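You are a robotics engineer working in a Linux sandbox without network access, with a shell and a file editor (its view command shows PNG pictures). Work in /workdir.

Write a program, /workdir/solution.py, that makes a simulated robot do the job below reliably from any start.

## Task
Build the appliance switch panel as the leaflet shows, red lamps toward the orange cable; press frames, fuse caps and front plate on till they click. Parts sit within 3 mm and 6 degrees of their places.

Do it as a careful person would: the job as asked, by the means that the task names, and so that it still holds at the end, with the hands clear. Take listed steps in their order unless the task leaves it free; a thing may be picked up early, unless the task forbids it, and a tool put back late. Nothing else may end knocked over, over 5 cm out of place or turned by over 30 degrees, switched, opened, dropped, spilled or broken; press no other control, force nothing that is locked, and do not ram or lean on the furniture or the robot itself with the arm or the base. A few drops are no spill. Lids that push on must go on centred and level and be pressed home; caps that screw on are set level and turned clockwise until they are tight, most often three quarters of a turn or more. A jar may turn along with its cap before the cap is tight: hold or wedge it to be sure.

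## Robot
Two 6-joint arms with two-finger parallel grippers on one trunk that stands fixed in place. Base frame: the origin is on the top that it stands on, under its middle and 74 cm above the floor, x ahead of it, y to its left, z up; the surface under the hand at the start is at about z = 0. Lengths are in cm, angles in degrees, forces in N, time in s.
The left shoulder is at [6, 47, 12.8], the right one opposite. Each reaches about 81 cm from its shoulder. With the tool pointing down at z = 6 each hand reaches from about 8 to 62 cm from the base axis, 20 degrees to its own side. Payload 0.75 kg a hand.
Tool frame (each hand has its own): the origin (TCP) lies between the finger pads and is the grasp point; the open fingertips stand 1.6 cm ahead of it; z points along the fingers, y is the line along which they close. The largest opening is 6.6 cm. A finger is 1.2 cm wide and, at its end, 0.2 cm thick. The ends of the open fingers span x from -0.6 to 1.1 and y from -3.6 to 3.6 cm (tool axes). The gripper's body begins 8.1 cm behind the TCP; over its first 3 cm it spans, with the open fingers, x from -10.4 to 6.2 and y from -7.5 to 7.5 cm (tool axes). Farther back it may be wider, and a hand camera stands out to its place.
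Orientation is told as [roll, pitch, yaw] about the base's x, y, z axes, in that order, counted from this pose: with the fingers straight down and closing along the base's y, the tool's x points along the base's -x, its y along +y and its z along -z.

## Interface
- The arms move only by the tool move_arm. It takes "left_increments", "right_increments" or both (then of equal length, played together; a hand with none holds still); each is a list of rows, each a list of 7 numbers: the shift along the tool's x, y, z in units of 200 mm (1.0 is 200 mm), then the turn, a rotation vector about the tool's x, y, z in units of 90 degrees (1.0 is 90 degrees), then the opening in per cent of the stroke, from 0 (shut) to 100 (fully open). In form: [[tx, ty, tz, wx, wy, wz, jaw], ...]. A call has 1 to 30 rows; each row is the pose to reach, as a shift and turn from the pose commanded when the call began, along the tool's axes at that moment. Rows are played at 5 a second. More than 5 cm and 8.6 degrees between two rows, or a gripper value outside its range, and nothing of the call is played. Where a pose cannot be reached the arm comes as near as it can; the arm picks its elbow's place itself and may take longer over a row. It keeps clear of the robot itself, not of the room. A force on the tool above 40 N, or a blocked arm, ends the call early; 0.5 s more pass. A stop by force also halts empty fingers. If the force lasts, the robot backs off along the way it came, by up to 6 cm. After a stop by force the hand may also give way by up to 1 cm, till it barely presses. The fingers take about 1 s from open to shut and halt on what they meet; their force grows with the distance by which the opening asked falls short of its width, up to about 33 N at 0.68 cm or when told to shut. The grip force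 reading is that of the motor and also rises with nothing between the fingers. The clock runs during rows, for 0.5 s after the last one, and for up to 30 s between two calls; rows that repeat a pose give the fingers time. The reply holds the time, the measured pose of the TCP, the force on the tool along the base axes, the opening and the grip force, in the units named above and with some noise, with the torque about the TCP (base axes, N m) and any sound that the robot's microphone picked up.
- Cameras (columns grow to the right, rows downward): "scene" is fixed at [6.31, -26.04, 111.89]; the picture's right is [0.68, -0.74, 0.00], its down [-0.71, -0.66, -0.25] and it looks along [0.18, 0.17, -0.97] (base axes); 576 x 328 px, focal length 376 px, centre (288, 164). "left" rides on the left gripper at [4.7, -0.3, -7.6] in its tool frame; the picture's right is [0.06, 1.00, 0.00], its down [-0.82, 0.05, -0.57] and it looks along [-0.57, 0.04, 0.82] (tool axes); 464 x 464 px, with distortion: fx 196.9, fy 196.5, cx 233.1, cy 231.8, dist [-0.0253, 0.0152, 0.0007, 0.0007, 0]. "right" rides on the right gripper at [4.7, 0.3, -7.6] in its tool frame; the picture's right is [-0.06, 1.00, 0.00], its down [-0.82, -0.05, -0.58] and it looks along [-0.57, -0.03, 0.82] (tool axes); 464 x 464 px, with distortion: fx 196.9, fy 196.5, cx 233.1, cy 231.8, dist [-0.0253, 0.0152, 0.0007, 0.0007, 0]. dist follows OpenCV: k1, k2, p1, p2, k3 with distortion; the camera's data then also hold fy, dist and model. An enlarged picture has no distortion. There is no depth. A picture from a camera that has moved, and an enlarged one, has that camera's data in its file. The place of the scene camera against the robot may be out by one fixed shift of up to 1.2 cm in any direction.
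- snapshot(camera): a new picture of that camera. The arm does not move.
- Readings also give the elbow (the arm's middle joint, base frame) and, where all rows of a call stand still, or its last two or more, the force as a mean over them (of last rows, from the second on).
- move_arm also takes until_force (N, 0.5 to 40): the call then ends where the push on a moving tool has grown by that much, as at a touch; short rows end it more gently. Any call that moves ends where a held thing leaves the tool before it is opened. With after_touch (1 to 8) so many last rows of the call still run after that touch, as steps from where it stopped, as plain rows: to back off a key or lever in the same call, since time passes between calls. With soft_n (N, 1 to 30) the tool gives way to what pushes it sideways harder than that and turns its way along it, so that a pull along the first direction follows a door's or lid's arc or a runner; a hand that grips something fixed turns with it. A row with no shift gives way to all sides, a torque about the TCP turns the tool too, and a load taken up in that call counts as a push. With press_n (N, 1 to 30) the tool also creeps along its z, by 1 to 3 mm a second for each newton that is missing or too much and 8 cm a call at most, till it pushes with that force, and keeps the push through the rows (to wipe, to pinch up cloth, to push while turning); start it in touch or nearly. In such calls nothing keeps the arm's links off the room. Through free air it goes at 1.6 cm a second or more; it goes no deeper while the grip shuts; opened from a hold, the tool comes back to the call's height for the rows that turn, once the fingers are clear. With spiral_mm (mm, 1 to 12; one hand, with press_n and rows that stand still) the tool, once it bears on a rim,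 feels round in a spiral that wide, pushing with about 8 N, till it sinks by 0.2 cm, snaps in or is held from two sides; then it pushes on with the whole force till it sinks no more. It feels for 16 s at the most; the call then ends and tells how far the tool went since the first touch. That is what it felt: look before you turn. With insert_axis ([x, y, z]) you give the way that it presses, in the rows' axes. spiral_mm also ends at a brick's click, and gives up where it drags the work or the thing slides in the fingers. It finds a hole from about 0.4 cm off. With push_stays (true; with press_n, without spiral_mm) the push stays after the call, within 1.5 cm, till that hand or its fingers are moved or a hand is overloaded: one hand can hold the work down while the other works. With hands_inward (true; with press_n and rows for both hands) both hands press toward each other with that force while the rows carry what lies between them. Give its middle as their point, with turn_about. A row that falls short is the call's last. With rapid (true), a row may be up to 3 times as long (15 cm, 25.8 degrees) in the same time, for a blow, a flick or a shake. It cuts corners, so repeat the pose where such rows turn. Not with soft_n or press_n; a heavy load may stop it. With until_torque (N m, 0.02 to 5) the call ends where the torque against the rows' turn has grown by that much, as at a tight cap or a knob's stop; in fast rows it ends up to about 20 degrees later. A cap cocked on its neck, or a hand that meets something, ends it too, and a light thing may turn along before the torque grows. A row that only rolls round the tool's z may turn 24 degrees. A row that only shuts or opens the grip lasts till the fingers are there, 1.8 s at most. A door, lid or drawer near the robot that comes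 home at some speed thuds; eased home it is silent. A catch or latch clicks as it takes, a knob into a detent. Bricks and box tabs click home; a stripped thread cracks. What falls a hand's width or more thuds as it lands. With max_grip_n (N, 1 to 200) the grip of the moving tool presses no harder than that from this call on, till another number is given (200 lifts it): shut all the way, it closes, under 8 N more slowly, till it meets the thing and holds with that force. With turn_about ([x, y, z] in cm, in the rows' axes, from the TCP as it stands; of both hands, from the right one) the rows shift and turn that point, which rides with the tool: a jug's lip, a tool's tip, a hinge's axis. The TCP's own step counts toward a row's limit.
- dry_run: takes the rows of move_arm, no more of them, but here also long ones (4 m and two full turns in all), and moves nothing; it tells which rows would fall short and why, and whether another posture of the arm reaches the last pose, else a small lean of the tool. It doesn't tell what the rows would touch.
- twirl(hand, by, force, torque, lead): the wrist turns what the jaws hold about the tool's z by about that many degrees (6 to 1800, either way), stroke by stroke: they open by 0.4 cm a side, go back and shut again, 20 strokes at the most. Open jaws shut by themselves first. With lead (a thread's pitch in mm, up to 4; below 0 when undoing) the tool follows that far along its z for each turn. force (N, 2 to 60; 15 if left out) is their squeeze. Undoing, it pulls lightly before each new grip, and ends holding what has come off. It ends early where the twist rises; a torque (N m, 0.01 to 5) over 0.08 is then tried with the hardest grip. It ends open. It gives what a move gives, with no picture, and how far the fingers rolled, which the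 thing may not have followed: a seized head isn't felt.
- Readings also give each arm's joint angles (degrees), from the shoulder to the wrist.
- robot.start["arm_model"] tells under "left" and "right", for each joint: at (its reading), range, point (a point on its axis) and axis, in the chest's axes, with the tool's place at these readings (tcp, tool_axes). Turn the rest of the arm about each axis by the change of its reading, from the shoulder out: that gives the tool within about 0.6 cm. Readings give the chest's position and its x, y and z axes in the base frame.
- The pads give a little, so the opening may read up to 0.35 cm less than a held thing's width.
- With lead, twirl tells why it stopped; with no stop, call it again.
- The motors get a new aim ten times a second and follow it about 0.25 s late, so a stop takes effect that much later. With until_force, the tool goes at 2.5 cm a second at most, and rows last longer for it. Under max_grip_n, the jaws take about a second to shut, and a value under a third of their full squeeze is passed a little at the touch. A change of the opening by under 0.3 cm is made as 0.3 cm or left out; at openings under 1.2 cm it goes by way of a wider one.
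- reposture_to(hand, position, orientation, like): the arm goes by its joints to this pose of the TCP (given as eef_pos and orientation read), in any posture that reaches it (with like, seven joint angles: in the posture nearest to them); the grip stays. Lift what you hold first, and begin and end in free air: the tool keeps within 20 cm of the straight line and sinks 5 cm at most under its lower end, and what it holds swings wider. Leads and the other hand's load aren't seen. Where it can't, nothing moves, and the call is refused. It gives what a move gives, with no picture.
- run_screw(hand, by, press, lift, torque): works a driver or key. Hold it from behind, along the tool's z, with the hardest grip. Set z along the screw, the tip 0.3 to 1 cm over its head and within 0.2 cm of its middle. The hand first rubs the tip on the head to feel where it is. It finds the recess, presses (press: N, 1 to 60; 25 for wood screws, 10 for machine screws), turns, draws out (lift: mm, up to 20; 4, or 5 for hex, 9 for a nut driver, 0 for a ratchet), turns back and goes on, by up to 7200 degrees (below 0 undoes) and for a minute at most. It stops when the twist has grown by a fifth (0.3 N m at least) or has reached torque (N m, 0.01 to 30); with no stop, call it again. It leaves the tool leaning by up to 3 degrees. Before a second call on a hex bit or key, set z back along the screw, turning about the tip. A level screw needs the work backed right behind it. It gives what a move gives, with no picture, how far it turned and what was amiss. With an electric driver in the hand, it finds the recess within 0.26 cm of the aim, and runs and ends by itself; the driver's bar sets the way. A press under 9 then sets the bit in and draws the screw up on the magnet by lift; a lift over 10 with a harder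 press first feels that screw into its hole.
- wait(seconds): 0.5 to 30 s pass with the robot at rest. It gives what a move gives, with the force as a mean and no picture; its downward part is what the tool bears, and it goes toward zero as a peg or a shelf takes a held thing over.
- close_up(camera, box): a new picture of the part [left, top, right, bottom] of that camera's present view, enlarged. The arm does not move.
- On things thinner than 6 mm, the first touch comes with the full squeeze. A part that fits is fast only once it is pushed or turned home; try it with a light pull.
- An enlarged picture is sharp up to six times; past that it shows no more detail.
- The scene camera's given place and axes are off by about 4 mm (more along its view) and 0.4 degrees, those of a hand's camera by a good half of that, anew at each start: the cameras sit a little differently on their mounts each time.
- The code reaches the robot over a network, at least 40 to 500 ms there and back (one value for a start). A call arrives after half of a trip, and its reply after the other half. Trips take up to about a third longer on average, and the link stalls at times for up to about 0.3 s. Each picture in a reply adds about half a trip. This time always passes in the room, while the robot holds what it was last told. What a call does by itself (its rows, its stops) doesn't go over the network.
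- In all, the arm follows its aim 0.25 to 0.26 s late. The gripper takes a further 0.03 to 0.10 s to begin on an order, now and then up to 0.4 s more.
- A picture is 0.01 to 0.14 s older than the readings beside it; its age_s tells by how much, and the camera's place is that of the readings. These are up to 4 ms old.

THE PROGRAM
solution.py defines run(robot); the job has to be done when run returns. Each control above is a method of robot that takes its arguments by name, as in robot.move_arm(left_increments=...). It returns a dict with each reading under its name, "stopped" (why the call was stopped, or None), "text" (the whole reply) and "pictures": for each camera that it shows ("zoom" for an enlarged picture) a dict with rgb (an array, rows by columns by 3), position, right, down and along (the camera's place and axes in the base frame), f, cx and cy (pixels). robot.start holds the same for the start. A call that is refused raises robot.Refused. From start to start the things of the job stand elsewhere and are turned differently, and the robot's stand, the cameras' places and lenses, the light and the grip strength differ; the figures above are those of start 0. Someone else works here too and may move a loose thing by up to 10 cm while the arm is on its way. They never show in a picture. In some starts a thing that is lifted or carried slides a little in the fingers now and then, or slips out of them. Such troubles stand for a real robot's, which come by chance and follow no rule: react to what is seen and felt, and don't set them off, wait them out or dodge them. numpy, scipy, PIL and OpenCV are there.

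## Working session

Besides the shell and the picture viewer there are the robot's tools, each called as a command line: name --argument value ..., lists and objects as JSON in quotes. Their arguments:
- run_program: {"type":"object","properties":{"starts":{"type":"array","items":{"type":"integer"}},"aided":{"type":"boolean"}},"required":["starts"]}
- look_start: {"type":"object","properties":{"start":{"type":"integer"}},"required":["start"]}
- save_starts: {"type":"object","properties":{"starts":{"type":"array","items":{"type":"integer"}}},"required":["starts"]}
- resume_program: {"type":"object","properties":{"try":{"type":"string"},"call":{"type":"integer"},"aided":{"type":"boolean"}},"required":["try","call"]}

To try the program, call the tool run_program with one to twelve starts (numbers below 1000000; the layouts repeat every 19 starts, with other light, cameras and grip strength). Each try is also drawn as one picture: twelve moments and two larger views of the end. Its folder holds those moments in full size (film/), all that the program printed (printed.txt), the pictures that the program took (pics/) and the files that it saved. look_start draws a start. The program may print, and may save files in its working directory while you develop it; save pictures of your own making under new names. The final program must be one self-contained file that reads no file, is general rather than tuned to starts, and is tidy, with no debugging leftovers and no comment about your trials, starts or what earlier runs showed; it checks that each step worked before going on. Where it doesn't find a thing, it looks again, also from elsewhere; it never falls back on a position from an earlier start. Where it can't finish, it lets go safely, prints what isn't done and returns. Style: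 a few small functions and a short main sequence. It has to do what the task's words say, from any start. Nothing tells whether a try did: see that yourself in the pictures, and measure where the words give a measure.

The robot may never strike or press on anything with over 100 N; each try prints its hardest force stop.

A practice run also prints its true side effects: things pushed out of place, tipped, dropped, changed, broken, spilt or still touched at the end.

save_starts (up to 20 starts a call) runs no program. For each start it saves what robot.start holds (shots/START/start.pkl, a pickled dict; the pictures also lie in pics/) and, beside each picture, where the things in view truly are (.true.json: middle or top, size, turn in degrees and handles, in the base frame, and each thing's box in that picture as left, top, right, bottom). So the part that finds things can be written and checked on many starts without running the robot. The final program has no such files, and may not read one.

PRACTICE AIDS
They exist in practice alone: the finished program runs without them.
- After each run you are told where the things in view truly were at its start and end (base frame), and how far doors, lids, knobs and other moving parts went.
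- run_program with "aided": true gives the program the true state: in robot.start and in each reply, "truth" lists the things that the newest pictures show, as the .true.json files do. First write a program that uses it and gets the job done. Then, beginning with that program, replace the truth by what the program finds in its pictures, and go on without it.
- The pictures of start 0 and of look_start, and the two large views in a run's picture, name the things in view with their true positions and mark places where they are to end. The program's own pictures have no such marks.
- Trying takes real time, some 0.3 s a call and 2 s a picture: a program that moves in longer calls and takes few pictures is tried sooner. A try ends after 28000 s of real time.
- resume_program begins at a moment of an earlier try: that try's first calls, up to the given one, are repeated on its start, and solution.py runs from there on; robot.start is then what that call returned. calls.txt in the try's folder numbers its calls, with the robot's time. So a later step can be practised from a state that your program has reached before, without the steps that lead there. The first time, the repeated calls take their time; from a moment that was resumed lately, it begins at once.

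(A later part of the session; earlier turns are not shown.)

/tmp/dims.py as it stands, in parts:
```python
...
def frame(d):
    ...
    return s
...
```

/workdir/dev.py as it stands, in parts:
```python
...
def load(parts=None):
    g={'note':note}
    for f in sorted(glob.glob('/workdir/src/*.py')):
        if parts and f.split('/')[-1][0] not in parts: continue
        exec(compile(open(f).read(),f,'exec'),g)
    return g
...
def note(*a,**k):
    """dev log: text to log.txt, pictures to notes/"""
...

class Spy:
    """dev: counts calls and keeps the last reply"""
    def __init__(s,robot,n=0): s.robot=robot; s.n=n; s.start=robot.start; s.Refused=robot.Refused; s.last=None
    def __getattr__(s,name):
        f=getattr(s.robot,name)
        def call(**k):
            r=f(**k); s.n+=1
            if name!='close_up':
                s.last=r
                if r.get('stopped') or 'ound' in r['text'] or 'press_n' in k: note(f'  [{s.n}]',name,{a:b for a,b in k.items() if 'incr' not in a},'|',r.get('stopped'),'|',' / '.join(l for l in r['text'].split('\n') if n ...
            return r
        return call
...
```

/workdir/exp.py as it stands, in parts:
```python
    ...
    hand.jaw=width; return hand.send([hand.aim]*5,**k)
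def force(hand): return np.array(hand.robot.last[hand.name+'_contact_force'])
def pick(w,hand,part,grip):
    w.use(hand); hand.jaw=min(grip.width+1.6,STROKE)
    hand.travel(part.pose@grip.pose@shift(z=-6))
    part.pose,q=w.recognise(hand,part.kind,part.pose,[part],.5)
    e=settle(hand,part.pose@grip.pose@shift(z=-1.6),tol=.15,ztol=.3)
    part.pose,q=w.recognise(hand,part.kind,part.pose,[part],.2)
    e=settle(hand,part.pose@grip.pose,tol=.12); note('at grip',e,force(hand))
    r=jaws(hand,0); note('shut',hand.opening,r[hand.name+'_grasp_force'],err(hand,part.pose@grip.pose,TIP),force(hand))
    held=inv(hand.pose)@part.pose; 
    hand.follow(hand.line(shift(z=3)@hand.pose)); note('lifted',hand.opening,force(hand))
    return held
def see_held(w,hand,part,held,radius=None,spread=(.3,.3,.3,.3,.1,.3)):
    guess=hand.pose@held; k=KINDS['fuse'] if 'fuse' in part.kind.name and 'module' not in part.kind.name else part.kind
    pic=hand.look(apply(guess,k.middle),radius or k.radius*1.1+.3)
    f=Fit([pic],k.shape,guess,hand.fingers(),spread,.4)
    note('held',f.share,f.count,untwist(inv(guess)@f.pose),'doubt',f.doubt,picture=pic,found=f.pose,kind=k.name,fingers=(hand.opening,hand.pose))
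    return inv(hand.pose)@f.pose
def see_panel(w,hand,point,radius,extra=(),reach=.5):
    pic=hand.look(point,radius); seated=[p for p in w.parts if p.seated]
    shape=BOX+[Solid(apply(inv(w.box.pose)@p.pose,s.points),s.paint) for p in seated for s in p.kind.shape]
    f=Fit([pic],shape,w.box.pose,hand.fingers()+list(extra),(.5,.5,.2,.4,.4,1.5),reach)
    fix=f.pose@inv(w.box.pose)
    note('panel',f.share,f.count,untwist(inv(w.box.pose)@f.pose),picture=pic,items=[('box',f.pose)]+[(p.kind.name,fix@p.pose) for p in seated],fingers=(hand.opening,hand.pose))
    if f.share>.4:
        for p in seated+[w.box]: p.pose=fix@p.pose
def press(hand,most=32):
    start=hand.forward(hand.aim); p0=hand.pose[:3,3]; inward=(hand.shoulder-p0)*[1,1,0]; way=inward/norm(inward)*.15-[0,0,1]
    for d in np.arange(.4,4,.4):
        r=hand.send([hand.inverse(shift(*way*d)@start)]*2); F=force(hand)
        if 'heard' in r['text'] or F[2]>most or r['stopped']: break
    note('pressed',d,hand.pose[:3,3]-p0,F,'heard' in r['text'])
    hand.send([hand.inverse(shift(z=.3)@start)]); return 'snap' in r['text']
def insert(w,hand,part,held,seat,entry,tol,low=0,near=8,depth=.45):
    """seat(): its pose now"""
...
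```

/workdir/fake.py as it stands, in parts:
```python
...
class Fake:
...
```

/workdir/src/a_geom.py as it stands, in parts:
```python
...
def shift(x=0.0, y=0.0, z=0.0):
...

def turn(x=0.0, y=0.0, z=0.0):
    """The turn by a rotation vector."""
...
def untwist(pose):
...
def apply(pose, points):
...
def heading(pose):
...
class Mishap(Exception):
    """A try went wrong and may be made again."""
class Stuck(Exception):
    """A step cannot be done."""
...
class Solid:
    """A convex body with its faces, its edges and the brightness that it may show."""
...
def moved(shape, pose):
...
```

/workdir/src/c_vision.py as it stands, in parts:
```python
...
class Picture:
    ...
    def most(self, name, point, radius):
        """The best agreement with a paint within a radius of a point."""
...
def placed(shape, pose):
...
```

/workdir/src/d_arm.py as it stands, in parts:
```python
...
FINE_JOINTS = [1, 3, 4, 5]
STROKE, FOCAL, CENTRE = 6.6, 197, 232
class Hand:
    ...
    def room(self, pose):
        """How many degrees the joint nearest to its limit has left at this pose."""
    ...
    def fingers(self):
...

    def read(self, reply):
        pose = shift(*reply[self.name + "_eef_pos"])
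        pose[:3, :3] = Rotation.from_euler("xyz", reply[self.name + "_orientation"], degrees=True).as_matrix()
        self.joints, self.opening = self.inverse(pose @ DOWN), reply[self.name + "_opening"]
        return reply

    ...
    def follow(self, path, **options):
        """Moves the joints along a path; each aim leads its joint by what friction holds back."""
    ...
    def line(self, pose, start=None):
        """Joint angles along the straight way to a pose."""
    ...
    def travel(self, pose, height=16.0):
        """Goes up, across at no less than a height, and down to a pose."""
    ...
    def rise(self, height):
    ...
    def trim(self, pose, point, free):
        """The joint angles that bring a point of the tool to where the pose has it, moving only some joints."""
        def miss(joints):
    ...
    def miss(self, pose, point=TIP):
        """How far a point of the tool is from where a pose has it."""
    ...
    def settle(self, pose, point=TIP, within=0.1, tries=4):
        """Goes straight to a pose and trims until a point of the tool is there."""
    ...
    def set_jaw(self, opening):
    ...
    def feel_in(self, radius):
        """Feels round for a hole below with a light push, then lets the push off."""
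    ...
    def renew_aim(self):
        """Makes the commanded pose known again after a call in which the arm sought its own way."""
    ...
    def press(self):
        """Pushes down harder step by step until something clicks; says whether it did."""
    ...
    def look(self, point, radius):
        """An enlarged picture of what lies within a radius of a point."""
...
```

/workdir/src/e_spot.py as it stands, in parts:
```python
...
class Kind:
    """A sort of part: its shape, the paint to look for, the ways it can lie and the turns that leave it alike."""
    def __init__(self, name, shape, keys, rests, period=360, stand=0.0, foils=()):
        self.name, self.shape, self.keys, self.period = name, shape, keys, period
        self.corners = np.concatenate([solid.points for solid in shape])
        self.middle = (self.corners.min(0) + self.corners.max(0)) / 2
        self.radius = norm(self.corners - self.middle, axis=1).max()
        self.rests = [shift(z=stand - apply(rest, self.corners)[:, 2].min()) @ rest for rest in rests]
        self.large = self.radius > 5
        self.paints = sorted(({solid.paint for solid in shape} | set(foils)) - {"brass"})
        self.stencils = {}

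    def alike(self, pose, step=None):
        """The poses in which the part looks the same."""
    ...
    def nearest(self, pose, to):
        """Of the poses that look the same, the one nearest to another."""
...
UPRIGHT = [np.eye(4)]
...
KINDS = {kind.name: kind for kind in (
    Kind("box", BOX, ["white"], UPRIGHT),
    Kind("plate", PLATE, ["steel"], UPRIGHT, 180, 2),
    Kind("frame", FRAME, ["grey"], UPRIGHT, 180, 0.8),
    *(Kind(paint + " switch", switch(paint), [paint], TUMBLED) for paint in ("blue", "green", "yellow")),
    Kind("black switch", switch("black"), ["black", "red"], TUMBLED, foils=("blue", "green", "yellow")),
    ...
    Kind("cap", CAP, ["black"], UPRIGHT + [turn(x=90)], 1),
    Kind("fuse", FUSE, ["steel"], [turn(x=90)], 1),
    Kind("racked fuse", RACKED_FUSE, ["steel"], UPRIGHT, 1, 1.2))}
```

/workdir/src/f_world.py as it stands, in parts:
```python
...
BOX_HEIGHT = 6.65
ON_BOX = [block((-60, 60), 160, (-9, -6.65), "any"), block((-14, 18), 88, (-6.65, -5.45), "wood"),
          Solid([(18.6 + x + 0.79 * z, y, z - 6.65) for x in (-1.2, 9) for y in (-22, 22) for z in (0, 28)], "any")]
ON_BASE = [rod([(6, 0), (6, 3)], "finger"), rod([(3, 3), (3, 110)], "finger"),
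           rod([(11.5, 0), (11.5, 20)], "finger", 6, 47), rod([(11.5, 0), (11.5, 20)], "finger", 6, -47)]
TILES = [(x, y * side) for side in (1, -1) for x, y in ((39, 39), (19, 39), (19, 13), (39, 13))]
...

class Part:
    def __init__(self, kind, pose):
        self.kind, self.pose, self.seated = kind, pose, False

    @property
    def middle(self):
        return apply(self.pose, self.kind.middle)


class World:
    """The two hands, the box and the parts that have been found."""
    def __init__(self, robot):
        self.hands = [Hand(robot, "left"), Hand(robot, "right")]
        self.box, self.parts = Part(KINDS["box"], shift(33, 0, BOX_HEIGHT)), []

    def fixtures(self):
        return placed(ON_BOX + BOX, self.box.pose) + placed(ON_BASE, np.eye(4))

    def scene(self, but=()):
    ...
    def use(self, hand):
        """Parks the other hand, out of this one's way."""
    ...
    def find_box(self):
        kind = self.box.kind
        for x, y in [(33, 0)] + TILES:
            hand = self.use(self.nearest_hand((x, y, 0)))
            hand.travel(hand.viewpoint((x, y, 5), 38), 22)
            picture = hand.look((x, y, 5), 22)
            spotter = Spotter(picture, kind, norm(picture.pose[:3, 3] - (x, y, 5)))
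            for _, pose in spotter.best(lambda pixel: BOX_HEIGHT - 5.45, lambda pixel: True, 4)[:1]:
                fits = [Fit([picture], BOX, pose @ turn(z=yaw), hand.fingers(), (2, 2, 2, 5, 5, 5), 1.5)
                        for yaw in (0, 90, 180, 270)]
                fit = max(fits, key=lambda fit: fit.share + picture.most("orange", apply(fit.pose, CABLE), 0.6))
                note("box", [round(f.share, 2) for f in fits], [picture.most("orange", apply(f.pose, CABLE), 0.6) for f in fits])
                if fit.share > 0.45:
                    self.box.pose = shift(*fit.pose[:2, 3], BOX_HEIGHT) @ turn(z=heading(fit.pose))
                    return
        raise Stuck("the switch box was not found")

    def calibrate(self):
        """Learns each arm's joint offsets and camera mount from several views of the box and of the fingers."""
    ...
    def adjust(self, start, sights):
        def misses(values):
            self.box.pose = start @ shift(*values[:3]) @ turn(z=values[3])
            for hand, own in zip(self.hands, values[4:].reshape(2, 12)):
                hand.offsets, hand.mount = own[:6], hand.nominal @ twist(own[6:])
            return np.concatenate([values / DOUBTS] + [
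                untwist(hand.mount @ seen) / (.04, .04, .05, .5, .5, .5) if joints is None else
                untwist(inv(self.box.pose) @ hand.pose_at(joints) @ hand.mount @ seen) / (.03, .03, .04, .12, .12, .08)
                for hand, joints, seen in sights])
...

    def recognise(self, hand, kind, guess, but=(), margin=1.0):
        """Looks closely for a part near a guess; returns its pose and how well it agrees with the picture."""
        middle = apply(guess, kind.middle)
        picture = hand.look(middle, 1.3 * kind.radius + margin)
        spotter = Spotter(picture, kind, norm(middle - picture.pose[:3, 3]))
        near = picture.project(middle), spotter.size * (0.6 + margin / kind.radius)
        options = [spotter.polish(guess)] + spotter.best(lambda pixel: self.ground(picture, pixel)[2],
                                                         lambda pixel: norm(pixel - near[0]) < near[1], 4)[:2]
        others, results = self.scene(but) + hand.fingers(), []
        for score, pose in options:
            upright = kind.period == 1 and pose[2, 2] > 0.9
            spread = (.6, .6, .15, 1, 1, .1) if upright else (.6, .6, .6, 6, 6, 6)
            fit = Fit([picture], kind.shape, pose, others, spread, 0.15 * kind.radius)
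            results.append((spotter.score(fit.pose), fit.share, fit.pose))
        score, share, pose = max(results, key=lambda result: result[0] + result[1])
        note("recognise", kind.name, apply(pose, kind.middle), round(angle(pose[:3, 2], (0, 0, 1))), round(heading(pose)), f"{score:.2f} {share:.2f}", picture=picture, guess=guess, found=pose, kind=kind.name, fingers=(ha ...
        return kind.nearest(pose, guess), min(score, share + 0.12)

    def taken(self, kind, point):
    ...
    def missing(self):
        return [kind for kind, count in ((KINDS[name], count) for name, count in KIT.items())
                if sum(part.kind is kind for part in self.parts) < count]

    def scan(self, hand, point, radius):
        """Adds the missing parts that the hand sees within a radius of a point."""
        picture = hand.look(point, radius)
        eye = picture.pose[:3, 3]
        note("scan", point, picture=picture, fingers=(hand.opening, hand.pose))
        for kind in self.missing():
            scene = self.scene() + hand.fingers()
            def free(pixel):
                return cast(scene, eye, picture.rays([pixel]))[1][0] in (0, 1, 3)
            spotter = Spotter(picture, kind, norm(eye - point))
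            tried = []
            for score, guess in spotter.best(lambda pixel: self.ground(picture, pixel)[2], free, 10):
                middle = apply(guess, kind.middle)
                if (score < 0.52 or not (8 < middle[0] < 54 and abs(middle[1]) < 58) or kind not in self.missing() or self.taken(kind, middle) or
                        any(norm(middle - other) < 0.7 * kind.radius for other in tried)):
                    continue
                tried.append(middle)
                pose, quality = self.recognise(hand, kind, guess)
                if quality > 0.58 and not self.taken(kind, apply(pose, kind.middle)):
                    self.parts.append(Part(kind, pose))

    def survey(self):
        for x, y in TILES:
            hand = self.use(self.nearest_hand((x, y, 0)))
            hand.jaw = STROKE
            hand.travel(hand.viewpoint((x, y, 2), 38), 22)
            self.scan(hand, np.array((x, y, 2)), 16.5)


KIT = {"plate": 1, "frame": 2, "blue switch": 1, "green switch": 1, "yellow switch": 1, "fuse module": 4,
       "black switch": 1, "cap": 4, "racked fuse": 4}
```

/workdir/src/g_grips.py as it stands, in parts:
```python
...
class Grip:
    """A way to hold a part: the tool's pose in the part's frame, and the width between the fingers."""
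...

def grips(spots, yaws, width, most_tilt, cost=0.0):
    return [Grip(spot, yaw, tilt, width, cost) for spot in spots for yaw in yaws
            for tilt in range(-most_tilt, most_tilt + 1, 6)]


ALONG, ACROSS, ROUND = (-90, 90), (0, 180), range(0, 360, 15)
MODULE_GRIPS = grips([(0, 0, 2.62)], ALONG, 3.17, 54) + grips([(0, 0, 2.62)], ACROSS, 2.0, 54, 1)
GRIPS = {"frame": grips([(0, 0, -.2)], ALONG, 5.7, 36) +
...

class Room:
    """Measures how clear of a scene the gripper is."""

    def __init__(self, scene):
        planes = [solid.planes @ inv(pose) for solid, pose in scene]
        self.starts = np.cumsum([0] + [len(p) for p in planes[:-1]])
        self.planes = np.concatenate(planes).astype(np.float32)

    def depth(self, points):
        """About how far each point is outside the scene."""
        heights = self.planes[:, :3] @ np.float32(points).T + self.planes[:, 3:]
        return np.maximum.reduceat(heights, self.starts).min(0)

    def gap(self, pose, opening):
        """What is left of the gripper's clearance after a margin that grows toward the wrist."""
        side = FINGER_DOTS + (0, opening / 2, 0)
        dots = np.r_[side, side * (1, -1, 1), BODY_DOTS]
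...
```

```bash
cd /workdir && grep -n -i "press\|try \|down" runs/022_start1/log.txt | head -20 | cut -c1-200; python3 - <<'E'
def sub(f,a,b,n=1):
    s=open(f).read(); assert s.count(a)>=1,(f,a); open(f,'w').write(s.replace(a,b) if n==0 else s.replace(a,b,n))
sub('src/e_spot.py','''        self.name, self.shape, self.keys, self.period = name, shape, keys, period
''','''        self.name, self.shape, self.keys, self.period = name, shape, keys, period
        self.family, self.stand = name.replace("racked ", ""), stand
''')
sub('src/f_world.py','''        self.kind, self.pose, self.seated = kind, pose, False
''','''        self.kind, self.pose, self.seated, self.colour = kind, pose, False, None
''')
sub('src/f_world.py','''        self.box, self.parts = Part(KINDS["box"], shift(33, 0, BOX_HEIGHT)), []

    def fixtures(self):
        return placed(ON_BOX + BOX, self.box.pose) + placed(ON_BASE, np.eye(4))
''','''        self.box, self.parts, self.stands = Part(KINDS["box"], shift(33, 0, BOX_HEIGHT)), [], []
        self.bench = self.box.pose

    def fixtures(self):
        return placed(BENCH, self.bench) + placed(BOX, self.box.pose) + placed(ON_BASE, np.eye(4))
''')
sub('src/f_world.py','ON_BOX = [','BENCH = [')
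sub('src/f_world.py','''          Solid([(18.6''','''         Solid([(18.6''')
sub('src/f_world.py','''                    self.box.pose = shift(*fit.pose[:2, 3], BOX_HEIGHT) @ turn(z=heading(fit.pose))
''','''                    self.box.pose = self.bench = levelled(fit.pose)
''')
sub('src/f_world.py','''            self.box.pose = start @''','''            self.box.pose = self.bench = start @''')
sub('src/f_world.py','''class Part:''','''def levelled(pose):
    return shift(*pose[:2, 3], BOX_HEIGHT) @ turn(z=heading(pose))


class Part:''')
sub('src/f_world.py','''        return [kind for kind, count in ((KINDS[name], count) for name, count in KIT.items())
                if sum(part.kind is kind for part in self.parts) < count]
''','''        families = [part.kind.family for part in self.parts]
        return [kind for kind in KINDS.values() if families.count(kind.family) < KIT.get(kind.family, 0)]
''')
sub('src/f_world.py','''                    self.parts.append(Part(kind, pose))

    def survey(self):
        for x, y in TILES:
''','''                    self.parts.append(Part(kind, pose))
                    self.stands += [(pose[:2, 3], kind.radius + 1)] * (kind.stand > 0)

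    def survey(self, places=TILES):
        """Looks at one place after another until no part is missing."""
        for x, y in places:
            if not self.missing():
                break
''')
sub('src/f_world.py','"racked fuse": 4}','"fuse": 4}')
sub('src/f_world.py','''    def recognise(self''','''    def track_box(self, hand):
        """Measures the box with the parts in it anew: it stands loose, and the arm's errors change with its posture."""
        picture = hand.look(apply(hand.pose, (0, 0, 4)), 8)
        seated = [part for part in self.parts if part.seated]
        shape = BOX + [solid for part in seated for solid in moved(part.kind.shape, inv(self.box.pose) @ part.pose)]
        others, guess = hand.fingers() + hand.carried(), levelled(self.box.pose)
        fits = [Fit([picture], shape, guess, others, (.5, .5, .15, .15, .15, 1.5), reach) for reach in (0, 0.6)]
        fit = max(fits, key=lambda fit: fit.share)
        note("panel", [round(f.share, 2) for f in fits], fit.count, untwist(inv(self.box.pose) @ fit.pose), picture=picture, items=[("box", fit.pose)] + [(p.kind.name, fit.pose @ inv(self.box.pose) @ p.pose) for p in seated], fingers=(hand.opening, hand.pose))
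        if fit.share > 0.4:
            change = fit.pose @ inv(self.box.pose)
            for part in seated + [self.box]:
                part.pose = change @ part.pose

    def recognise(self''')
sub('src/f_world.py','''        return kind.nearest(pose, guess), min(score, share + 0.12)
''','''        return kind.nearest(pose, guess), min(score, share + 0.12), picture
''')
sub('src/f_world.py','pose, quality = self.recognise(hand, kind, guess)','pose, quality, _ = self.recognise(hand, kind, guess)')
sub('src/d_arm.py','''    def read(self''','''    def carried(self):
        return placed(self.load.part.kind.shape, self.pose @ self.load.pose) if self.load else []

    def read(self''')
sub('src/e_spot.py','''    Kind("fuse", FUSE, ["steel"], [turn(x=90)], 1),
    Kind("racked fuse", RACKED_FUSE, ["steel"], UPRIGHT, 1, 1.2))}''','''    Kind("racked fuse", RACKED_FUSE, ["steel"], UPRIGHT, 1, 1.2),
    Kind("fuse", FUSE, ["steel"], [turn(x=90)], 1))}''')
sub('src/g_grips.py','''def grips(spots, yaws, width, most_tilt, cost=0.0):
    return [Grip(spot, yaw, tilt, width, cost) for spot in spots for yaw in yaws
            for tilt in range(-most_tilt, most_tilt + 1, 6)]
''','''def grips(spots, yaws, width, tilts, cost=0.0):
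    return [Grip(spot, yaw, tilt, width, cost) for spot in spots for yaw in yaws
            for tilt in range(tilts[0], tilts[1] + 1, 6)]
''')
s=open('src/g_grips.py').read()
a=s.index('MODULE_GRIPS ='); b=s.index('class Room')
s=s[:a]+'''MODULE_GRIPS = grips([(0, 0, 2.62)], ALONG, 3.17, (-54, 54)) + grips([(0, 0, 2.62)], ACROSS, 2.0, (-54, 54), 1)
GRIPS = {"frame": grips([(0, 0, -.2)], ALONG, 5.7, (-36, 36)) +
         grips([(x, y, -.2) for x in (-2.455, 2.455) for y in (-1.27, 1.27)], ALONG, .79, (-30, 30), 1.5),
         "plate": grips([(0, y, .65) for y in (-1.27, 1.27)], ALONG, 2.6, (-36, 36)),
         "cap": grips([(0, 0, .6)], ROUND, 1.56, (-54, 0)),
         "fuse": grips([(0, 0, 1.65)], ROUND, .63, (-54, 0)),
         **{name: MODULE_GRIPS for name in KINDS if name.endswith(("switch", "module"))}}


'''+s[b:]
open('src/g_grips.py','w').write(s)
E
cat > src/h_plan.py <<'E'
# ---------------------------------------------------------------- choosing how to move a part

SPOTS = [(x, y) for x in (13, 24, 28, 32, 36, 40, 44) for y in range(-44, 45, 4)]
RING = np.array([(r * np.cos(a), r * np.sin(a), 0) for r in (0.3, 0.65, 1) for a in np.arange(16) * np.pi / 8])
RELAY_COST = 3.0


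class Seat:
    """A place in the box. A part on its way down first meets something at the height entry above it."""

    def __init__(self, family, place, entry, clicks=False, colour=None):
        self.kind, self.pose, self.entry, self.clicks, self.colour = KINDS[family], shift(*place), entry, clicks, colour
        self.name = f"{colour or ''} {family} at x {place[0]}, y {place[1]} in the box".strip()

    def fits(self, part):
        return not part.seated and part.kind.family == self.kind.family and part.colour in (None, self.colour)


class Move:
    """One pick and place. Its target is in the box's frame if it is the seat, else in the base frame."""

    def __init__(self, cost, hand, grip, target, final):
        self.cost, self.hand, self.grip, self.target, self.final = cost, hand, grip, target, final


class Planner:
    """Finds the easiest way of a part to its seat, if need be by way of a free spot where it is gripped anew."""

    def __init__(self, world, part):
        self.world, self.part, self.kind = world, part, part.kind
        self.room, self.known = Room(world.scene([part])), {}

    def strain(self, hand, grip, pose, play):
        """The cost of a grip on the part at a pose, with the fingers some play wider; infinite if it cannot be had."""
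        tool = pose @ grip.pose
        key = hand.name, grip.width + play, np.rint(20 * tool).astype(int).tobytes()
        if key not in self.known:
            left = min(hand.room(p) for p in (tool, shift(z=4) @ tool, tool @ shift(z=-4)))
            gap = self.room.gap(tool, min(grip.width + play, STROKE)) if left > 3 else 0
            self.known[key] = 10 / left + 0.05 / gap if gap > 0.05 else np.inf
        return self.known[key]

    def picks(self):
        options = [(self.strain(hand, grip, self.part.pose, 1.2), hand, grip)
                   for hand in self.world.hands for grip in GRIPS[self.kind.family]]
        return [(cost + grip.cost / 4, hand, grip) for cost, hand, grip in options if cost < np.inf]

    def insertions(self, seat):
        box = self.world.box.pose
        moves = [Move(grip.cost + self.strain(hand, grip, box @ target, 0.5), hand, grip, target, True)
                 for hand in self.world.hands for grip in GRIPS[self.kind.family]
                 for target in seat.kind.alike(seat.pose, 15)]
        return sorted((move for move in moves if move.cost < np.inf), key=lambda move: move.cost)

    def free_spots(self):
        """Level places on the board or the table with nothing on them."""
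        ring = RING * (self.kind.radius + 0.8)
        for x, y in SPOTS:
            for level in (0, 1.2):
                if (self.room.depth(ring + (x, y, level + 0.7)).min() > 0.5 and
                        self.room.depth(ring + (x, y, level - 0.3)).max() < 0 and
                        all(norm(at - (x, y)) > radius + self.kind.radius for at, radius in self.world.stands)):
                    yield shift(x, y, level)

    def relays(self, picks, insertions):
        """Moves that set the part down upright, each with the cost of going on from there."""
        picks = sorted(picks, key=lambda pick: pick[0])[:24]
        for spot in self.free_spots():
            way = 0.02 * (norm(spot[:3, 3] - self.part.middle) + norm(spot[:3, 3] - self.world.box.middle))
            for yaw in range(0, 360, 30):
                pose = spot @ turn(z=yaw)
                cost, hand, grip = min(((cost + self.strain(hand, grip, pose, 1.2), hand, grip)
                                        for cost, hand, grip in picks), key=lambda pick: pick[0])
                if cost < np.inf:
                    onward = min([move.cost + self.strain(move.hand, move.grip, pose, 1.2) for move in insertions[:6]] + [40])
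                    yield Move(RELAY_COST + cost + way + onward, hand, grip, pose, False)

    def best(self, seat):
        picks, insertions = self.picks(), self.insertions(seat)
        costs = {(hand, grip): cost for cost, hand, grip in picks}
        moves = [Move(move.cost + costs[move.hand, move.grip], move.hand, move.grip, move.target, True)
                 for move in insertions if (move.hand, move.grip) in costs]
        if picks and insertions and self.kind.family != "fuse" and min(
                [move.cost for move in moves] + [np.inf]) > insertions[0].cost + RELAY_COST + 1:
            moves += self.relays(picks, insertions)
        return min(moves, key=lambda move: move.cost, default=None)
E
cat > src/i_job.py <<'E'
# ---------------------------------------------------------------- handling the parts

class Load:
    """A part between the fingers, and its pose in the tool's frame."""

    def __init__(self, hand, part, grip):
        x, _, z = apply(inv(hand.pose) @ part.pose @ grip.pose, TIP) - TIP
        self.hand, self.part, self.grip, self.pose = hand, part, grip, shift(x, 0, z) @ inv(grip.pose)

    def measure(self):
        """Sees where the part is in the fingers, which let it slide only along their faces."""
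        hand, kind, pads = self.hand, self.part.kind, self.hand.pose @ shift(*TIP)
        picture = hand.look(apply(hand.pose @ self.pose, kind.middle), 1.1 * kind.radius + 0.4)
        shape = moved(kind.shape, shift(*-TIP) @ self.pose)
        firm, slid = (Fit([picture], shape, pads, hand.fingers(), spread, reach)
                      for spread, reach in (((.15, .1, .15, .4, .5, .4), 0.3), ((.6, .1, .6, .4, 8, .4), 0.8)))
        fit = slid if slid.share > firm.share + 0.08 else firm
        self.pose = inv(hand.pose) @ fit.pose @ shift(*-TIP) @ self.pose
        note("held", round(firm.share, 2), untwist(inv(pads) @ firm.pose), round(slid.share, 2), untwist(inv(pads) @ slid.pose), picture=picture, found=hand.pose @ self.pose, kind=kind.name, fingers=(hand.opening, hand.pose))

    def tool_for(self, pose, height=0.0):
        return shift(z=height) @ pose @ inv(self.pose)

    def above(self, pose):
        return (self.hand.pose @ self.pose)[2, 3] - pose[2, 3]


def fuse_colour(picture, part):
    toward = picture.pose[:3, 3] - part.middle
    side = toward - part.pose[:3, 2] * (toward @ part.pose[:3, 2])
    red = picture.most("red", apply(part.pose, (0, 0, 1.6)) + 0.3 * side / norm(side), 0.12)
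    note("colour", red)
    return "red" if red > 0.35 else "brown"


def pick(world, part, move, seat):
    """Goes to a part, looking at it twice more on the way, and lifts it."""
    hand, grip = world.use(move.hand), move.grip
    hand.jaw = min(grip.width + 1.4, STROKE)
    hand.travel(part.pose @ grip.pose @ shift(z=-5))
    for margin, back in ((1.0, 1.6), (0.3, 0.0)):
        pose, quality, picture = world.recognise(hand, part.kind, part.pose, [part], margin)
        change = untwist(inv(part.pose) @ pose)
        if back and quality < 0.5:
            world.lose(part)
            raise Mishap("it is not where it was seen")
        if quality > 0.5 and (back or norm(change[:3]) < 0.5):
            part.pose = pose
        if back and seat.colour:
            part.colour = fuse_colour(picture, part)
        if back and (norm(change[:3]) > 1.5 or norm(change[3:]) > 12 or not seat.fits(part)):
            return False
        hand.settle(part.pose @ grip.pose @ shift(z=-back), within=0.2 if back else 0.1)
    hand.set_jaw(0)
    note("shut", hand.opening, hand.miss(part.pose @ grip.pose))
    if abs(hand.opening - grip.width + 0.1) > 0.35:
        hand.set_jaw(grip.width + 1.4)
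        hand.rise(5)
        raise Mishap("the fingers did not close on it")
    hand.load, part.kind = Load(hand, part, grip), KINDS[part.kind.family]
    hand.rise(3)
    hand.load.measure()
    return True


def let_go(hand, play):
    load, hand.load = hand.load, None
    load.part.pose = hand.pose @ load.pose
    hand.set_jaw(load.grip.width + play)
    hand.rise(4)


def set_down(world, hand, pose):
    load = hand.load
    hand.travel(load.tool_for(pose, 2.5))
    load.measure()
    hand.settle(load.tool_for(pose, 0.5), load.pose[:3, 3], 0.3)
    hand.follow(hand.line(load.tool_for(pose, -0.15)))
    let_go(hand, 1.2)
    load.part.pose = pose


def enter(world, hand, seat, target):
    """Lowers the held part into its seat, feeling for the way in if it catches."""
    load = hand.load
    for _ in range(3):
        load.measure()
        world.track_box(hand)
        pose, foot = world.box.pose @ target, load.pose[:3, 3]
        hand.settle(load.tool_for(pose, seat.entry + 0.3), foot, 0.08, 6)
        note("over", hand.miss(load.tool_for(pose), foot), untwist(hand.pose @ inv(load.tool_for(pose)))[3:])
        hand.follow([hand.trim(load.tool_for(pose, seat.entry - 0.6), foot, FINE_JOINTS)])
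        note("peck", hand.miss(load.tool_for(pose), foot), force(hand))
        if load.above(pose) < seat.entry - 0.3:
            hand.follow(hand.line(load.tool_for(pose, -0.15)))
            note("down", hand.miss(load.tool_for(pose), foot), force(hand))
        if load.above(pose) > 0.3:
            hand.feel_in(0.4)
            note("felt", hand.miss(load.tool_for(pose), foot), force(hand))
        if load.above(pose) < 0.4:
            return
        hand.rise(seat.entry + 1.2 - load.above(pose))
        hand.renew_aim()
    raise Mishap("it does not go in")


def confirm(world, hand, part, pose):
    """Looks whether a part lies in its seat."""
    picture = hand.look(apply(pose, part.kind.middle), 1.1 * part.kind.radius + 0.5)
    fit = Fit([picture], part.kind.shape, pose, world.scene([part]) + hand.fingers(), (.2, .2, .2, 2, 2, 2), 0.3)
    off = untwist(inv(pose) @ fit.pose)
    note("seated", part.kind.name, fit.share, off, picture=picture, found=fit.pose, kind=part.kind.name, fingers=(hand.opening, hand.pose))
    part.pose, part.seated = pose, True


def install(world, hand, seat, target):
    part = hand.load.part
    hand.travel(hand.load.tool_for(world.box.pose @ target, seat.entry + 1.2))
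    enter(world, hand, seat, target)
    if seat.clicks:
        note("click", hand.press())
    let_go(hand, 0.7)
    hand.renew_aim()
    part.pose = world.box.pose @ target
    confirm(world, hand, part, world.box.pose @ target)


def fill(world, seat):
    """Brings a fitting part to a seat."""
    for _ in range(12):
        parts = sorted((part for part in world.parts if seat.fits(part)), key=lambda part: norm(part.middle - world.box.middle))
        part, move = next(((part, move) for part in parts if (move := Planner(world, part).best(seat))), (None, None))
        if not move:
            raise Stuck("no part for it could be reached")
        note("PLAN", seat.name, part.middle, move.hand.name, move.grip.tilt, move.grip.width, move.cost, move.final, move.target[:3, 3])
        if pick(world, part, move, seat):
            if move.final:
                return install(world, move.hand, seat, move.target)
            set_down(world, move.hand, move.target)
    raise Stuck("it failed too often")


LEAFLET = ([Seat("frame", (x, 0, 0), 0.92, clicks=True) for x in (3, -3)] +
           [Seat(colour + " switch", (3, y, -1.55), 2.15) for colour, y in zip(("blue", "green", "black", "yellow"), SLOTS)] +
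           [Seat("fuse module", (-3, y, -1.55), 2.15) for y in SLOTS] +
           [Seat("fuse", (-3, y, 1.1), 1.43, colour=colour) for colour, y in zip(("brown", "red", "brown", "red"), SLOTS)] +
           [Seat("cap", (-3, y, 2.08), 1.5, clicks=True) for y in SLOTS] +
           [Seat("plate", (0, 0, 0), 2.8, clicks=True)])
E
python3 - <<'E'
import sys; sys.path.insert(0,'/workdir')
from dev import *
g=load(); globals().update(g)
for t in(-30,30):
    G=Grip((0,0,0),0,t,1); print(t,apply(G.pose,(4.7,0,-7.6)))
import pickle; T=pickle.load(open('truth.pkl','rb')); print(type(T),list(T)[:3]); print(T[1] if isinstance(T,dict) else T[0])
E
cat fake.py
```

```text
10:try 0 [-0.07  0.05 -0.08] [ 0.07 -0.07 -0.04] -> [-0.02 -0.05  0.56] [-0.1  1.5  2. ]
11:down [ 0.03 -0.05  0.1 ] [ 1.6 -2.4 11.6]
12:pressed 2.0 [ 0.03  0.05 -0.18] [-2.4  4.8 23. ] True
25:try 0 [-0.03  0.09 -0.03] [-0.19  0.19  0.11] -> [0.09 0.05 0.68] [-0.9  3.1  2.5]
26:down [0.13 0.08 0.02] [ 1.  -1.2 11.2]
27:pressed 1.6 [ 0.03 -0.02 -0.11] [-0.9  0.9 24.2] True
40:try 0 [ 0.04 -0.01  0.12] [-0.06 -0.51  0.03] -> [-0.   -0.04  1.72] [0.5 0.1 2.9]
41:down [ 0.05  0.02 -0.04] [ 1.6 -2.6  8.2]
54:try 0 [ 0.   -0.03 -0.  ] [ 0.3   0.26 -0.4 ] -> [ 0.02 -0.04  2.  ] [-5.1  7.1  2.9]
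58:try 1 [-0.01 -0.06  0.01] [ 0.08  0.14 -0.03] -> [0.   0.02 1.96] [-2.4  1.9  5.5]
62:try 2 [ 0.03  0.01 -0.06] [-0.31 -0.12  0.04] -> [ 0.01 -0.    2.01] [-5.   6.9  3.1]
66:try 3 [0.06 0.03 0.07] [ 0.37 -0.22 -0.05] -> [ 0.08 -0.06  2.04] [-3.9  6.   4.5]
70:try 4 [-0.   -0.01 -0.03] [0.11 0.21 0.02] -> [0.03 0.01 2.  ] [-6.8  8.7  3.2]
74:try 5 [ 0.04 -0.   -0.04] [-0.13 -0.21 -0.06] -> [-0.04  0.    1.98] [-1.6  4.   4.3]
78:try 6 [0.03 0.   0.02] [ 0.44  0.15 -0.15] -> [ 0.04 -0.03  1.95] [-4.4  6.6  0.8]
79:down [ 0.12 -0.08  1.83] [-1.   1.8 14.8]
92:try 0 [-0.02  0.04 -0.13] [-0.05  0.18 -0.02] -> [0.08 0.01 2.06] [-3.4  5.3  5.7]
96:try 1 [ 0.04  0.01 -0.04] [-0.04  0.04  0.07] -> [ 0.09 -0.08  2.2 ] [-2.5  4.3  4.7]
100:try 2 [-0.01  0.01 -0.14] [ 0.34  0.35 -0.11] -> [0.04 0.04 2.12] [-7.  10.1  5.6]
104:try 3 [-0.01  0.12 -0.17] [0.87 0.41 0.36] -> [-0.03  0.06  1.6 ] [-4.7  5.4 -1.8]
-30 [-8.44  0.    6.03]
30 [ 0.76  0.   10.46]
<class 'dict'> [0, 1, 2]
[('cartridge fuse', [23.0, -15.1, 2.5], -90.0, 0.0, [1.2, 3.7]), ('fridge switch module', [14.1, -5.8, 1.9], 131.0, 0.0, [0.0, 3.7]), ('front plate', [45.5, -32.5, 3.9], -90.0, 0.0, [3.2, 4.5]), ('fuse cap', [27.7, -29.6, 2.1], -90.0, 0.0, [1.2, 2.9]), ('fuse cap', [27.7, -24.4, 2.1], -90.0, 0.0, [1.2, 2.9]), ('fuse cap', [27.7, -19.2, 2.1], -90.0, 0.0, [1.2, 2.9]), ('fuse cap', [27.7, -14.0, 2.1], -90.0, 0.0, [1.2, 2.9]), ('fuse module', [33.5, -36.6, 3.3], -65.0, 0.0, [1.2, 5.3]), ('fuse module', [33.6, -25.5, 3.3], -49.0, 0.0, [1.2, 5.3]), ('fuse module', [34.3, -14.0, 3.3], -86.0, 0.0, [1.2, 5.3]), ('fuse module', [44.0, -22.5, 3.3], 93.0, 0.0, [1.2, 5.3]), ('grid frame', [36.7, 22.0, 2.3], -90.0, 0.0, [2.0, 2.6]), ('grid frame', [45.5, 22.0, 2.3], -90.0, 0.0, [2.0, 2.6]), ('hood switch module', [24.8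, 28.1, 3.1], -105.0, 0.0, [1.2, 4.9]), ('switch box', [34.5, 1.0, 4.3], -90.0, 0.0, [1.2, 7.5]), ('washer switch module', [22.9, 17.2, 3.1], -27.0, 0.0, [1.2, 4.9])]
"""dev: a kinematic stand-in for the robot, to catch slips of the pen before a real try"""
import pickle, numpy as np
from scipy.spatial.transform import Rotation as Rot
R0=np.diag([-1.,1,-1])
class Fake:
    class Refused(Exception): pass
    def __init__(s,st=2):
        s.start=pickle.load(open(f'/workdir/shots/{st}/start.pkl','rb')); s.P={}; s.op={}; s.t=0
        for n in('left','right'):
            M=np.eye(4); M[:3,:3]=Rot.from_euler('xyz',s.start[n+'_orientation'],degrees=True).as_matrix()@R0; M[:3,3]=s.start[n+'_eef_pos']; s.P[n]=M; s.op[n]=6.6
    def reply(s):
        r=dict(stopped=None,text='',time=s.t)
        for n,M in s.P.items():
            r[n+'_eef_pos']=list(M[:3,3]); r[n+'_orientation']=list(Rot.from_matrix(M[:3,:3]@R0).as_euler('xyz',degrees=True)); r[n+'_opening']=s.op[n]
            r[n+'_contact_force']=r[n+'_mean force']=[0,0,0]; r[n+'_grasp_force']=0
        return r
    def move_arm(s,**k):
        for n in s.P:
            rows=k.get(n+'_increments')
            if not rows: continue
            assert len(rows)<=30; last=np.eye(4)
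            for r in rows:
                D=np.eye(4); D[:3,3]=np.array(r[:3])*20; D[:3,:3]=Rot.from_rotvec(np.array(r[3:6])*np.pi/2).as_matrix(); E=np.linalg.inv(last)@D; last=D
                assert np.linalg.norm(E[:3,3])<5 and np.degrees(Rot.from_matrix(E[:3,:3]).magnitude())<8.6 and 0<=r[6]<=100
            s.P[n]=s.P[n]@D; s.op[n]=r[6]*.066; s.t+=len(rows)*.2+.5
        return s.reply()
    def wait(s,seconds): return s.reply()
    def close_up(s,camera,box):
        assert 0<=box[0]<box[2]<=464 and 0<=box[1]<box[3]<=464,box
        sg=1 if camera=='left' else -1
        return dict(pictures=dict(zoom=dict(rgb=np.zeros((464,464,3),np.uint8),f=400,cx=232,cy=232,position=(s.P[camera]@[4.7,-.3*sg,-7.6,1])[:3])))
```

```bash
cd /workdir && python3 - <<'E'
def sub(f,a,b,n=1):
    s=open(f).read(); assert s.count(a)>=1,(f,a); open(f,'w').write(s.replace(a,b) if n==0 else s.replace(a,b,n))
s=open('dev.py').read()
s=s.replace('''    g={'note':note}
''','''    import types
    m=sys.modules['sol']=types.ModuleType('sol'); g=m.__dict__; g.update(note=note,force=force,truth=truth)
''')
a=s.index('class Spy')
s=s[:a]+'''def force(hand): return np.array(hand.robot.last[hand.name+'_contact_force'])
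def truth(hand,point,r=3):
    T=hand.robot.truth or []; out=[]
    for t in T:
        at=t.get('middle',t.get('top'))
        if at is not None and np.linalg.norm(np.array(at)-point)<r: out.append((t['name'][:11],at,t.get('turn',t.get('turned'))))
    return out
class Spy:
    """dev: counts calls and keeps the last reply"""
    def __init__(s,robot,n=0): s.robot=robot; s.n=n; s.start=robot.start; s.Refused=robot.Refused; s.last=None; s.truth=None
    def __getattr__(s,name):
        f=getattr(s.robot,name)
        def call(**k):
            r=f(**k); s.n+=1; s.truth=r.get('truth',s.truth)
            if name!='close_up':
                s.last=r
                if r.get('stopped') or 'heard' in r['text'] or 'press_n' in k: note(f'  [{s.n}]',name,'spiral' if 'press_n' in k else '',r['time'],'|',' / '.join(l for l in r['text'].split('\\n') if not l.startswith(('left_','right_','chest','time','left joints','right joints')))[:260])
            return r
        return call
class _P(pickle.Pickler):
    def persistent_id(s,o):
        if isinstance(o,Spy): return ('robot',)
        if type(o).__name__=='Kind': return ('kind',o.name)
def save(w,name,extra=None):
    spy=w.hands[0].robot
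    _P(open(name+'.pkl','wb')).dump((spy.n,w,extra)); note('saved',name,'at call',spy.n,'t',spy.last and spy.last['time'],'cpu',round(time.process_time()))
def restore(g,robot,path):
    spy=Spy(robot)
    class U(pickle.Unpickler):
        def persistent_load(s,p): return spy if p[0]=='robot' else g['KINDS'][p[1]]
    spy.n,w,extra=U(open(path,'rb')).load(); spy.last=robot.start
    return w,extra
'''
open('dev.py','w').write(s)
sub('src/f_world.py','''KIT = {''','''    def lose(self, part, near):
        """Gives up the place of a part and looks for it, first near a point."""
        self.parts.remove(part)
        self.survey([near[:2]] + sorted(TILES, key=lambda tile: norm(tile - near[:2])))


KIT = {''')
s=open('src/f_world.py').read().replace('16.5)\n\n\n    def lose','16.5)\n\n    def lose'); open('src/f_world.py','w').write(s)
sub('src/i_job.py','world.lose(part)','world.lose(part, part.middle)')
sub('src/i_job.py','''        if pick(world, part, move, seat):
            if move.final:
                return install(world, move.hand, seat, move.target)
            set_down(world, move.hand, move.target)
''','''        try:
            if pick(world, part, move, seat):
                if move.final:
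                    return install(world, move.hand, seat, move.target)
                set_down(world, move.hand, move.target)
        except Mishap as mishap:
            note("MISHAP", mishap)
            recover(world, move.hand)
''')
sub('src/i_job.py','''def fill(world''','''def recover(world, hand):
    """Frees a hand after a mishap."""
    load = hand.load
    if load and hand.opening < load.grip.width - 0.45:
        hand.load = None
        world.lose(load.part, hand.pose[:3, 3])
    elif load:
        raise Stuck("still held")


def fill(world''')
sub('src/i_job.py','''    part.pose, part.seated = pose, True''','''    note("   truth", apply(pose, part.kind.middle), truth(hand, apply(pose, part.kind.middle), 2))
    part.pose, part.seated = pose, True''')
E
cat > solution.py <<'E'
import sys; sys.path.insert(0,'/workdir')
import os; os.environ['OMP_NUM_THREADS']='1'; os.environ['OPENBLAS_NUM_THREADS']='1'
from dev import *
g=load(); globals().update({k:v for k,v in g.items() if k[0]!='_'}); cv2.setNumThreads(1)
import traceback
RESUME=open('/workdir/resume.txt').read().split()
def run(robot):
    try:
        if RESUME: w,first=restore(g,robot,'/workdir/runs/'+RESUME[0])
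        else:
            w,first=World(Spy(robot)),0; w.find_box(); w.calibrate(); w.survey(); note('missing',[k.name for k in w.missing()])
        for k in range(first,len(LEAFLET)):
            save(w,f's{k}',k); fill(w,LEAFLET[k])
        save(w,'end',len(LEAFLET)); w.use(None)
    except Exception:
        note(traceback.format_exc()); print('crash',traceback.format_exc()[-200:])
E
: > resume.txt
cat > /tmp/t1.py <<'E'
import sys; sys.path.insert(0,'/workdir')
from dev import *
g=load(); globals().update({k:v for k,v in g.items() if k[0]!='_'})
from fake import Fake
import os; os.chdir('/tmp')
n,box,H,P=pickle.load(open('/workdir/runs/019_start1/survey.pkl','rb'))
w=World(Spy(Fake(1))); w.box.pose=w.bench=box
for d in P: w.parts.append(Part(KINDS[d['kind']],d['pose'])); k=w.parts[-1].kind; w.stands+=[(d['pose'][:2,3],k.radius+1)]*(k.stand>0)
for seat in LEAFLET:
    t=time.time(); part=[p for p in w.parts if seat.fits(p)][0]; m=Planner(w,part).best(seat)
    while m and not m.final:
        print('  relay',m.hand.name,m.grip.tilt,m.grip.width,round(m.cost,1),m.target[:3,3],round(heading(m.target))); part.pose=m.target; m=Planner(w,part).best(seat)
    print(seat.name,part.middle,m and (m.hand.name,m.grip.tilt,m.grip.width,round(m.cost,1)),round(time.time()-t,1))
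    part.pose=box@seat.pose; part.seated=True; part.kind=seat.kind
E
python3 /tmp/t1.py
```

```text
frame at x 3, y 0 in the box [45.61 21.6   2.6 ] ('left', 6, 5.7, np.float64(1.1)) 0.5
frame at x -3, y 0 in the box [36.79 21.63  2.65] ('left', 0, 0.79, np.float64(2.7)) 0.5
blue switch at x 3, y 3.81 in the box [13.95 -5.98  2.07] ('left', 0, 3.17, np.float64(1.2)) 0.4
green switch at x 3, y 1.27 in the box [24.84 27.66  3.09] ('left', 6, 3.17, np.float64(1.1)) 0.3
black switch at x 3, y -1.27 in the box [22.7  17.2   3.19] ('left', 12, 3.17, np.float64(1.5)) 0.3
  relay left 6 3.17 5.8 [13.  4.  0.] 90
yellow switch at x 3, y -3.81 in the box [13.    4.    1.84] ('right', 6, 3.17, np.float64(1.0)) 15.8
fuse module at x -3, y 3.81 in the box [ 33.39 -36.69   3.45] ('right', 12, 3.17, np.float64(1.5)) 0.3
fuse module at x -3, y 1.27 in the box [ 43.83 -22.5    3.28] ('right', -6, 3.17, np.float64(1.1)) 0.3
fuse module at x -3, y -1.27 in the box [ 33.42 -25.6    3.42] ('right', -6, 3.17, np.float64(0.9)) 0.3
fuse module at x -3, y -3.81 in the box [ 34.17 -14.13   3.37] ('right', 0, 3.17, np.float64(0.7)) 0.3
brown fuse at x -3, y 3.81 in the box [ 22.88 -22.34   3.11] ('right', -12, 0.63, np.float64(1.7)) 1.1
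red fuse at x -3, y 1.27 in the box [ 22.92 -25.96   3.12] ('right', -12, 0.63, np.float64(1.3)) 1.1
brown fuse at x -3, y -1.27 in the box [ 22.91 -15.29   3.11] ('right', -6, 0.63, np.float64(1.0)) 1.2
red fuse at x -3, y -3.81 in the box [ 22.9  -18.91   3.11] ('right', -6, 0.63, np.float64(0.9)) 1.2
cap at x -3, y 3.81 in the box [ 27.52 -24.5    2.13] ('right', -12, 1.56, np.float64(1.6)) 1.1
cap at x -3, y 1.27 in the box [ 27.56 -29.72   2.18] ('right', -12, 1.56, np.float64(1.3)) 1.1
cap at x -3, y -1.27 in the box [ 27.55 -19.25   2.07] ('right', -6, 1.56, np.float64(1.0)) 1.2
cap at x -3, y -3.81 in the box [ 27.54 -14.15   2.12] ('right', 0, 1.56, np.float64(0.8)) 1.2
plate at x 0, y 0 in the box [ 45.35 -32.54   3.99] None 0.1
```

```bash
cd /workdir && python3 - <<'E'
def sub(f,a,b,n=1):
    s=open(f).read(); assert s.count(a)>=1,(f,a); open(f,'w').write(s.replace(a,b) if n==0 else s.replace(a,b,n))
sub('src/h_plan.py','''        for spot in self.free_spots():
            way = 0.02 * (norm(spot[:3, 3] - self.part.middle) + norm(spot[:3, 3] - self.world.box.middle))
''','''        ways = [(0.02 * (norm(spot[:3, 3] - self.part.middle) + norm(spot[:3, 3] - self.world.box.middle)), spot)
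                for spot in self.free_spots()]
        good = 0
        for way, spot in sorted(ways, key=lambda item: item[0]):
            if good > 30:
                return
''')
sub('src/h_plan.py','''                    yield Move(RELAY_COST''','''                    good += onward < 40
                    yield Move(RELAY_COST''')
E
python3 /tmp/t1.py | sed -n 6,7p
```

```text
  relay left 6 3.17 5.8 [13.  4.  0.] 90
yellow switch at x 3, y -3.81 in the box [13.    4.    1.84] ('right', 6, 3.17, np.float64(1.0)) 13.6
```

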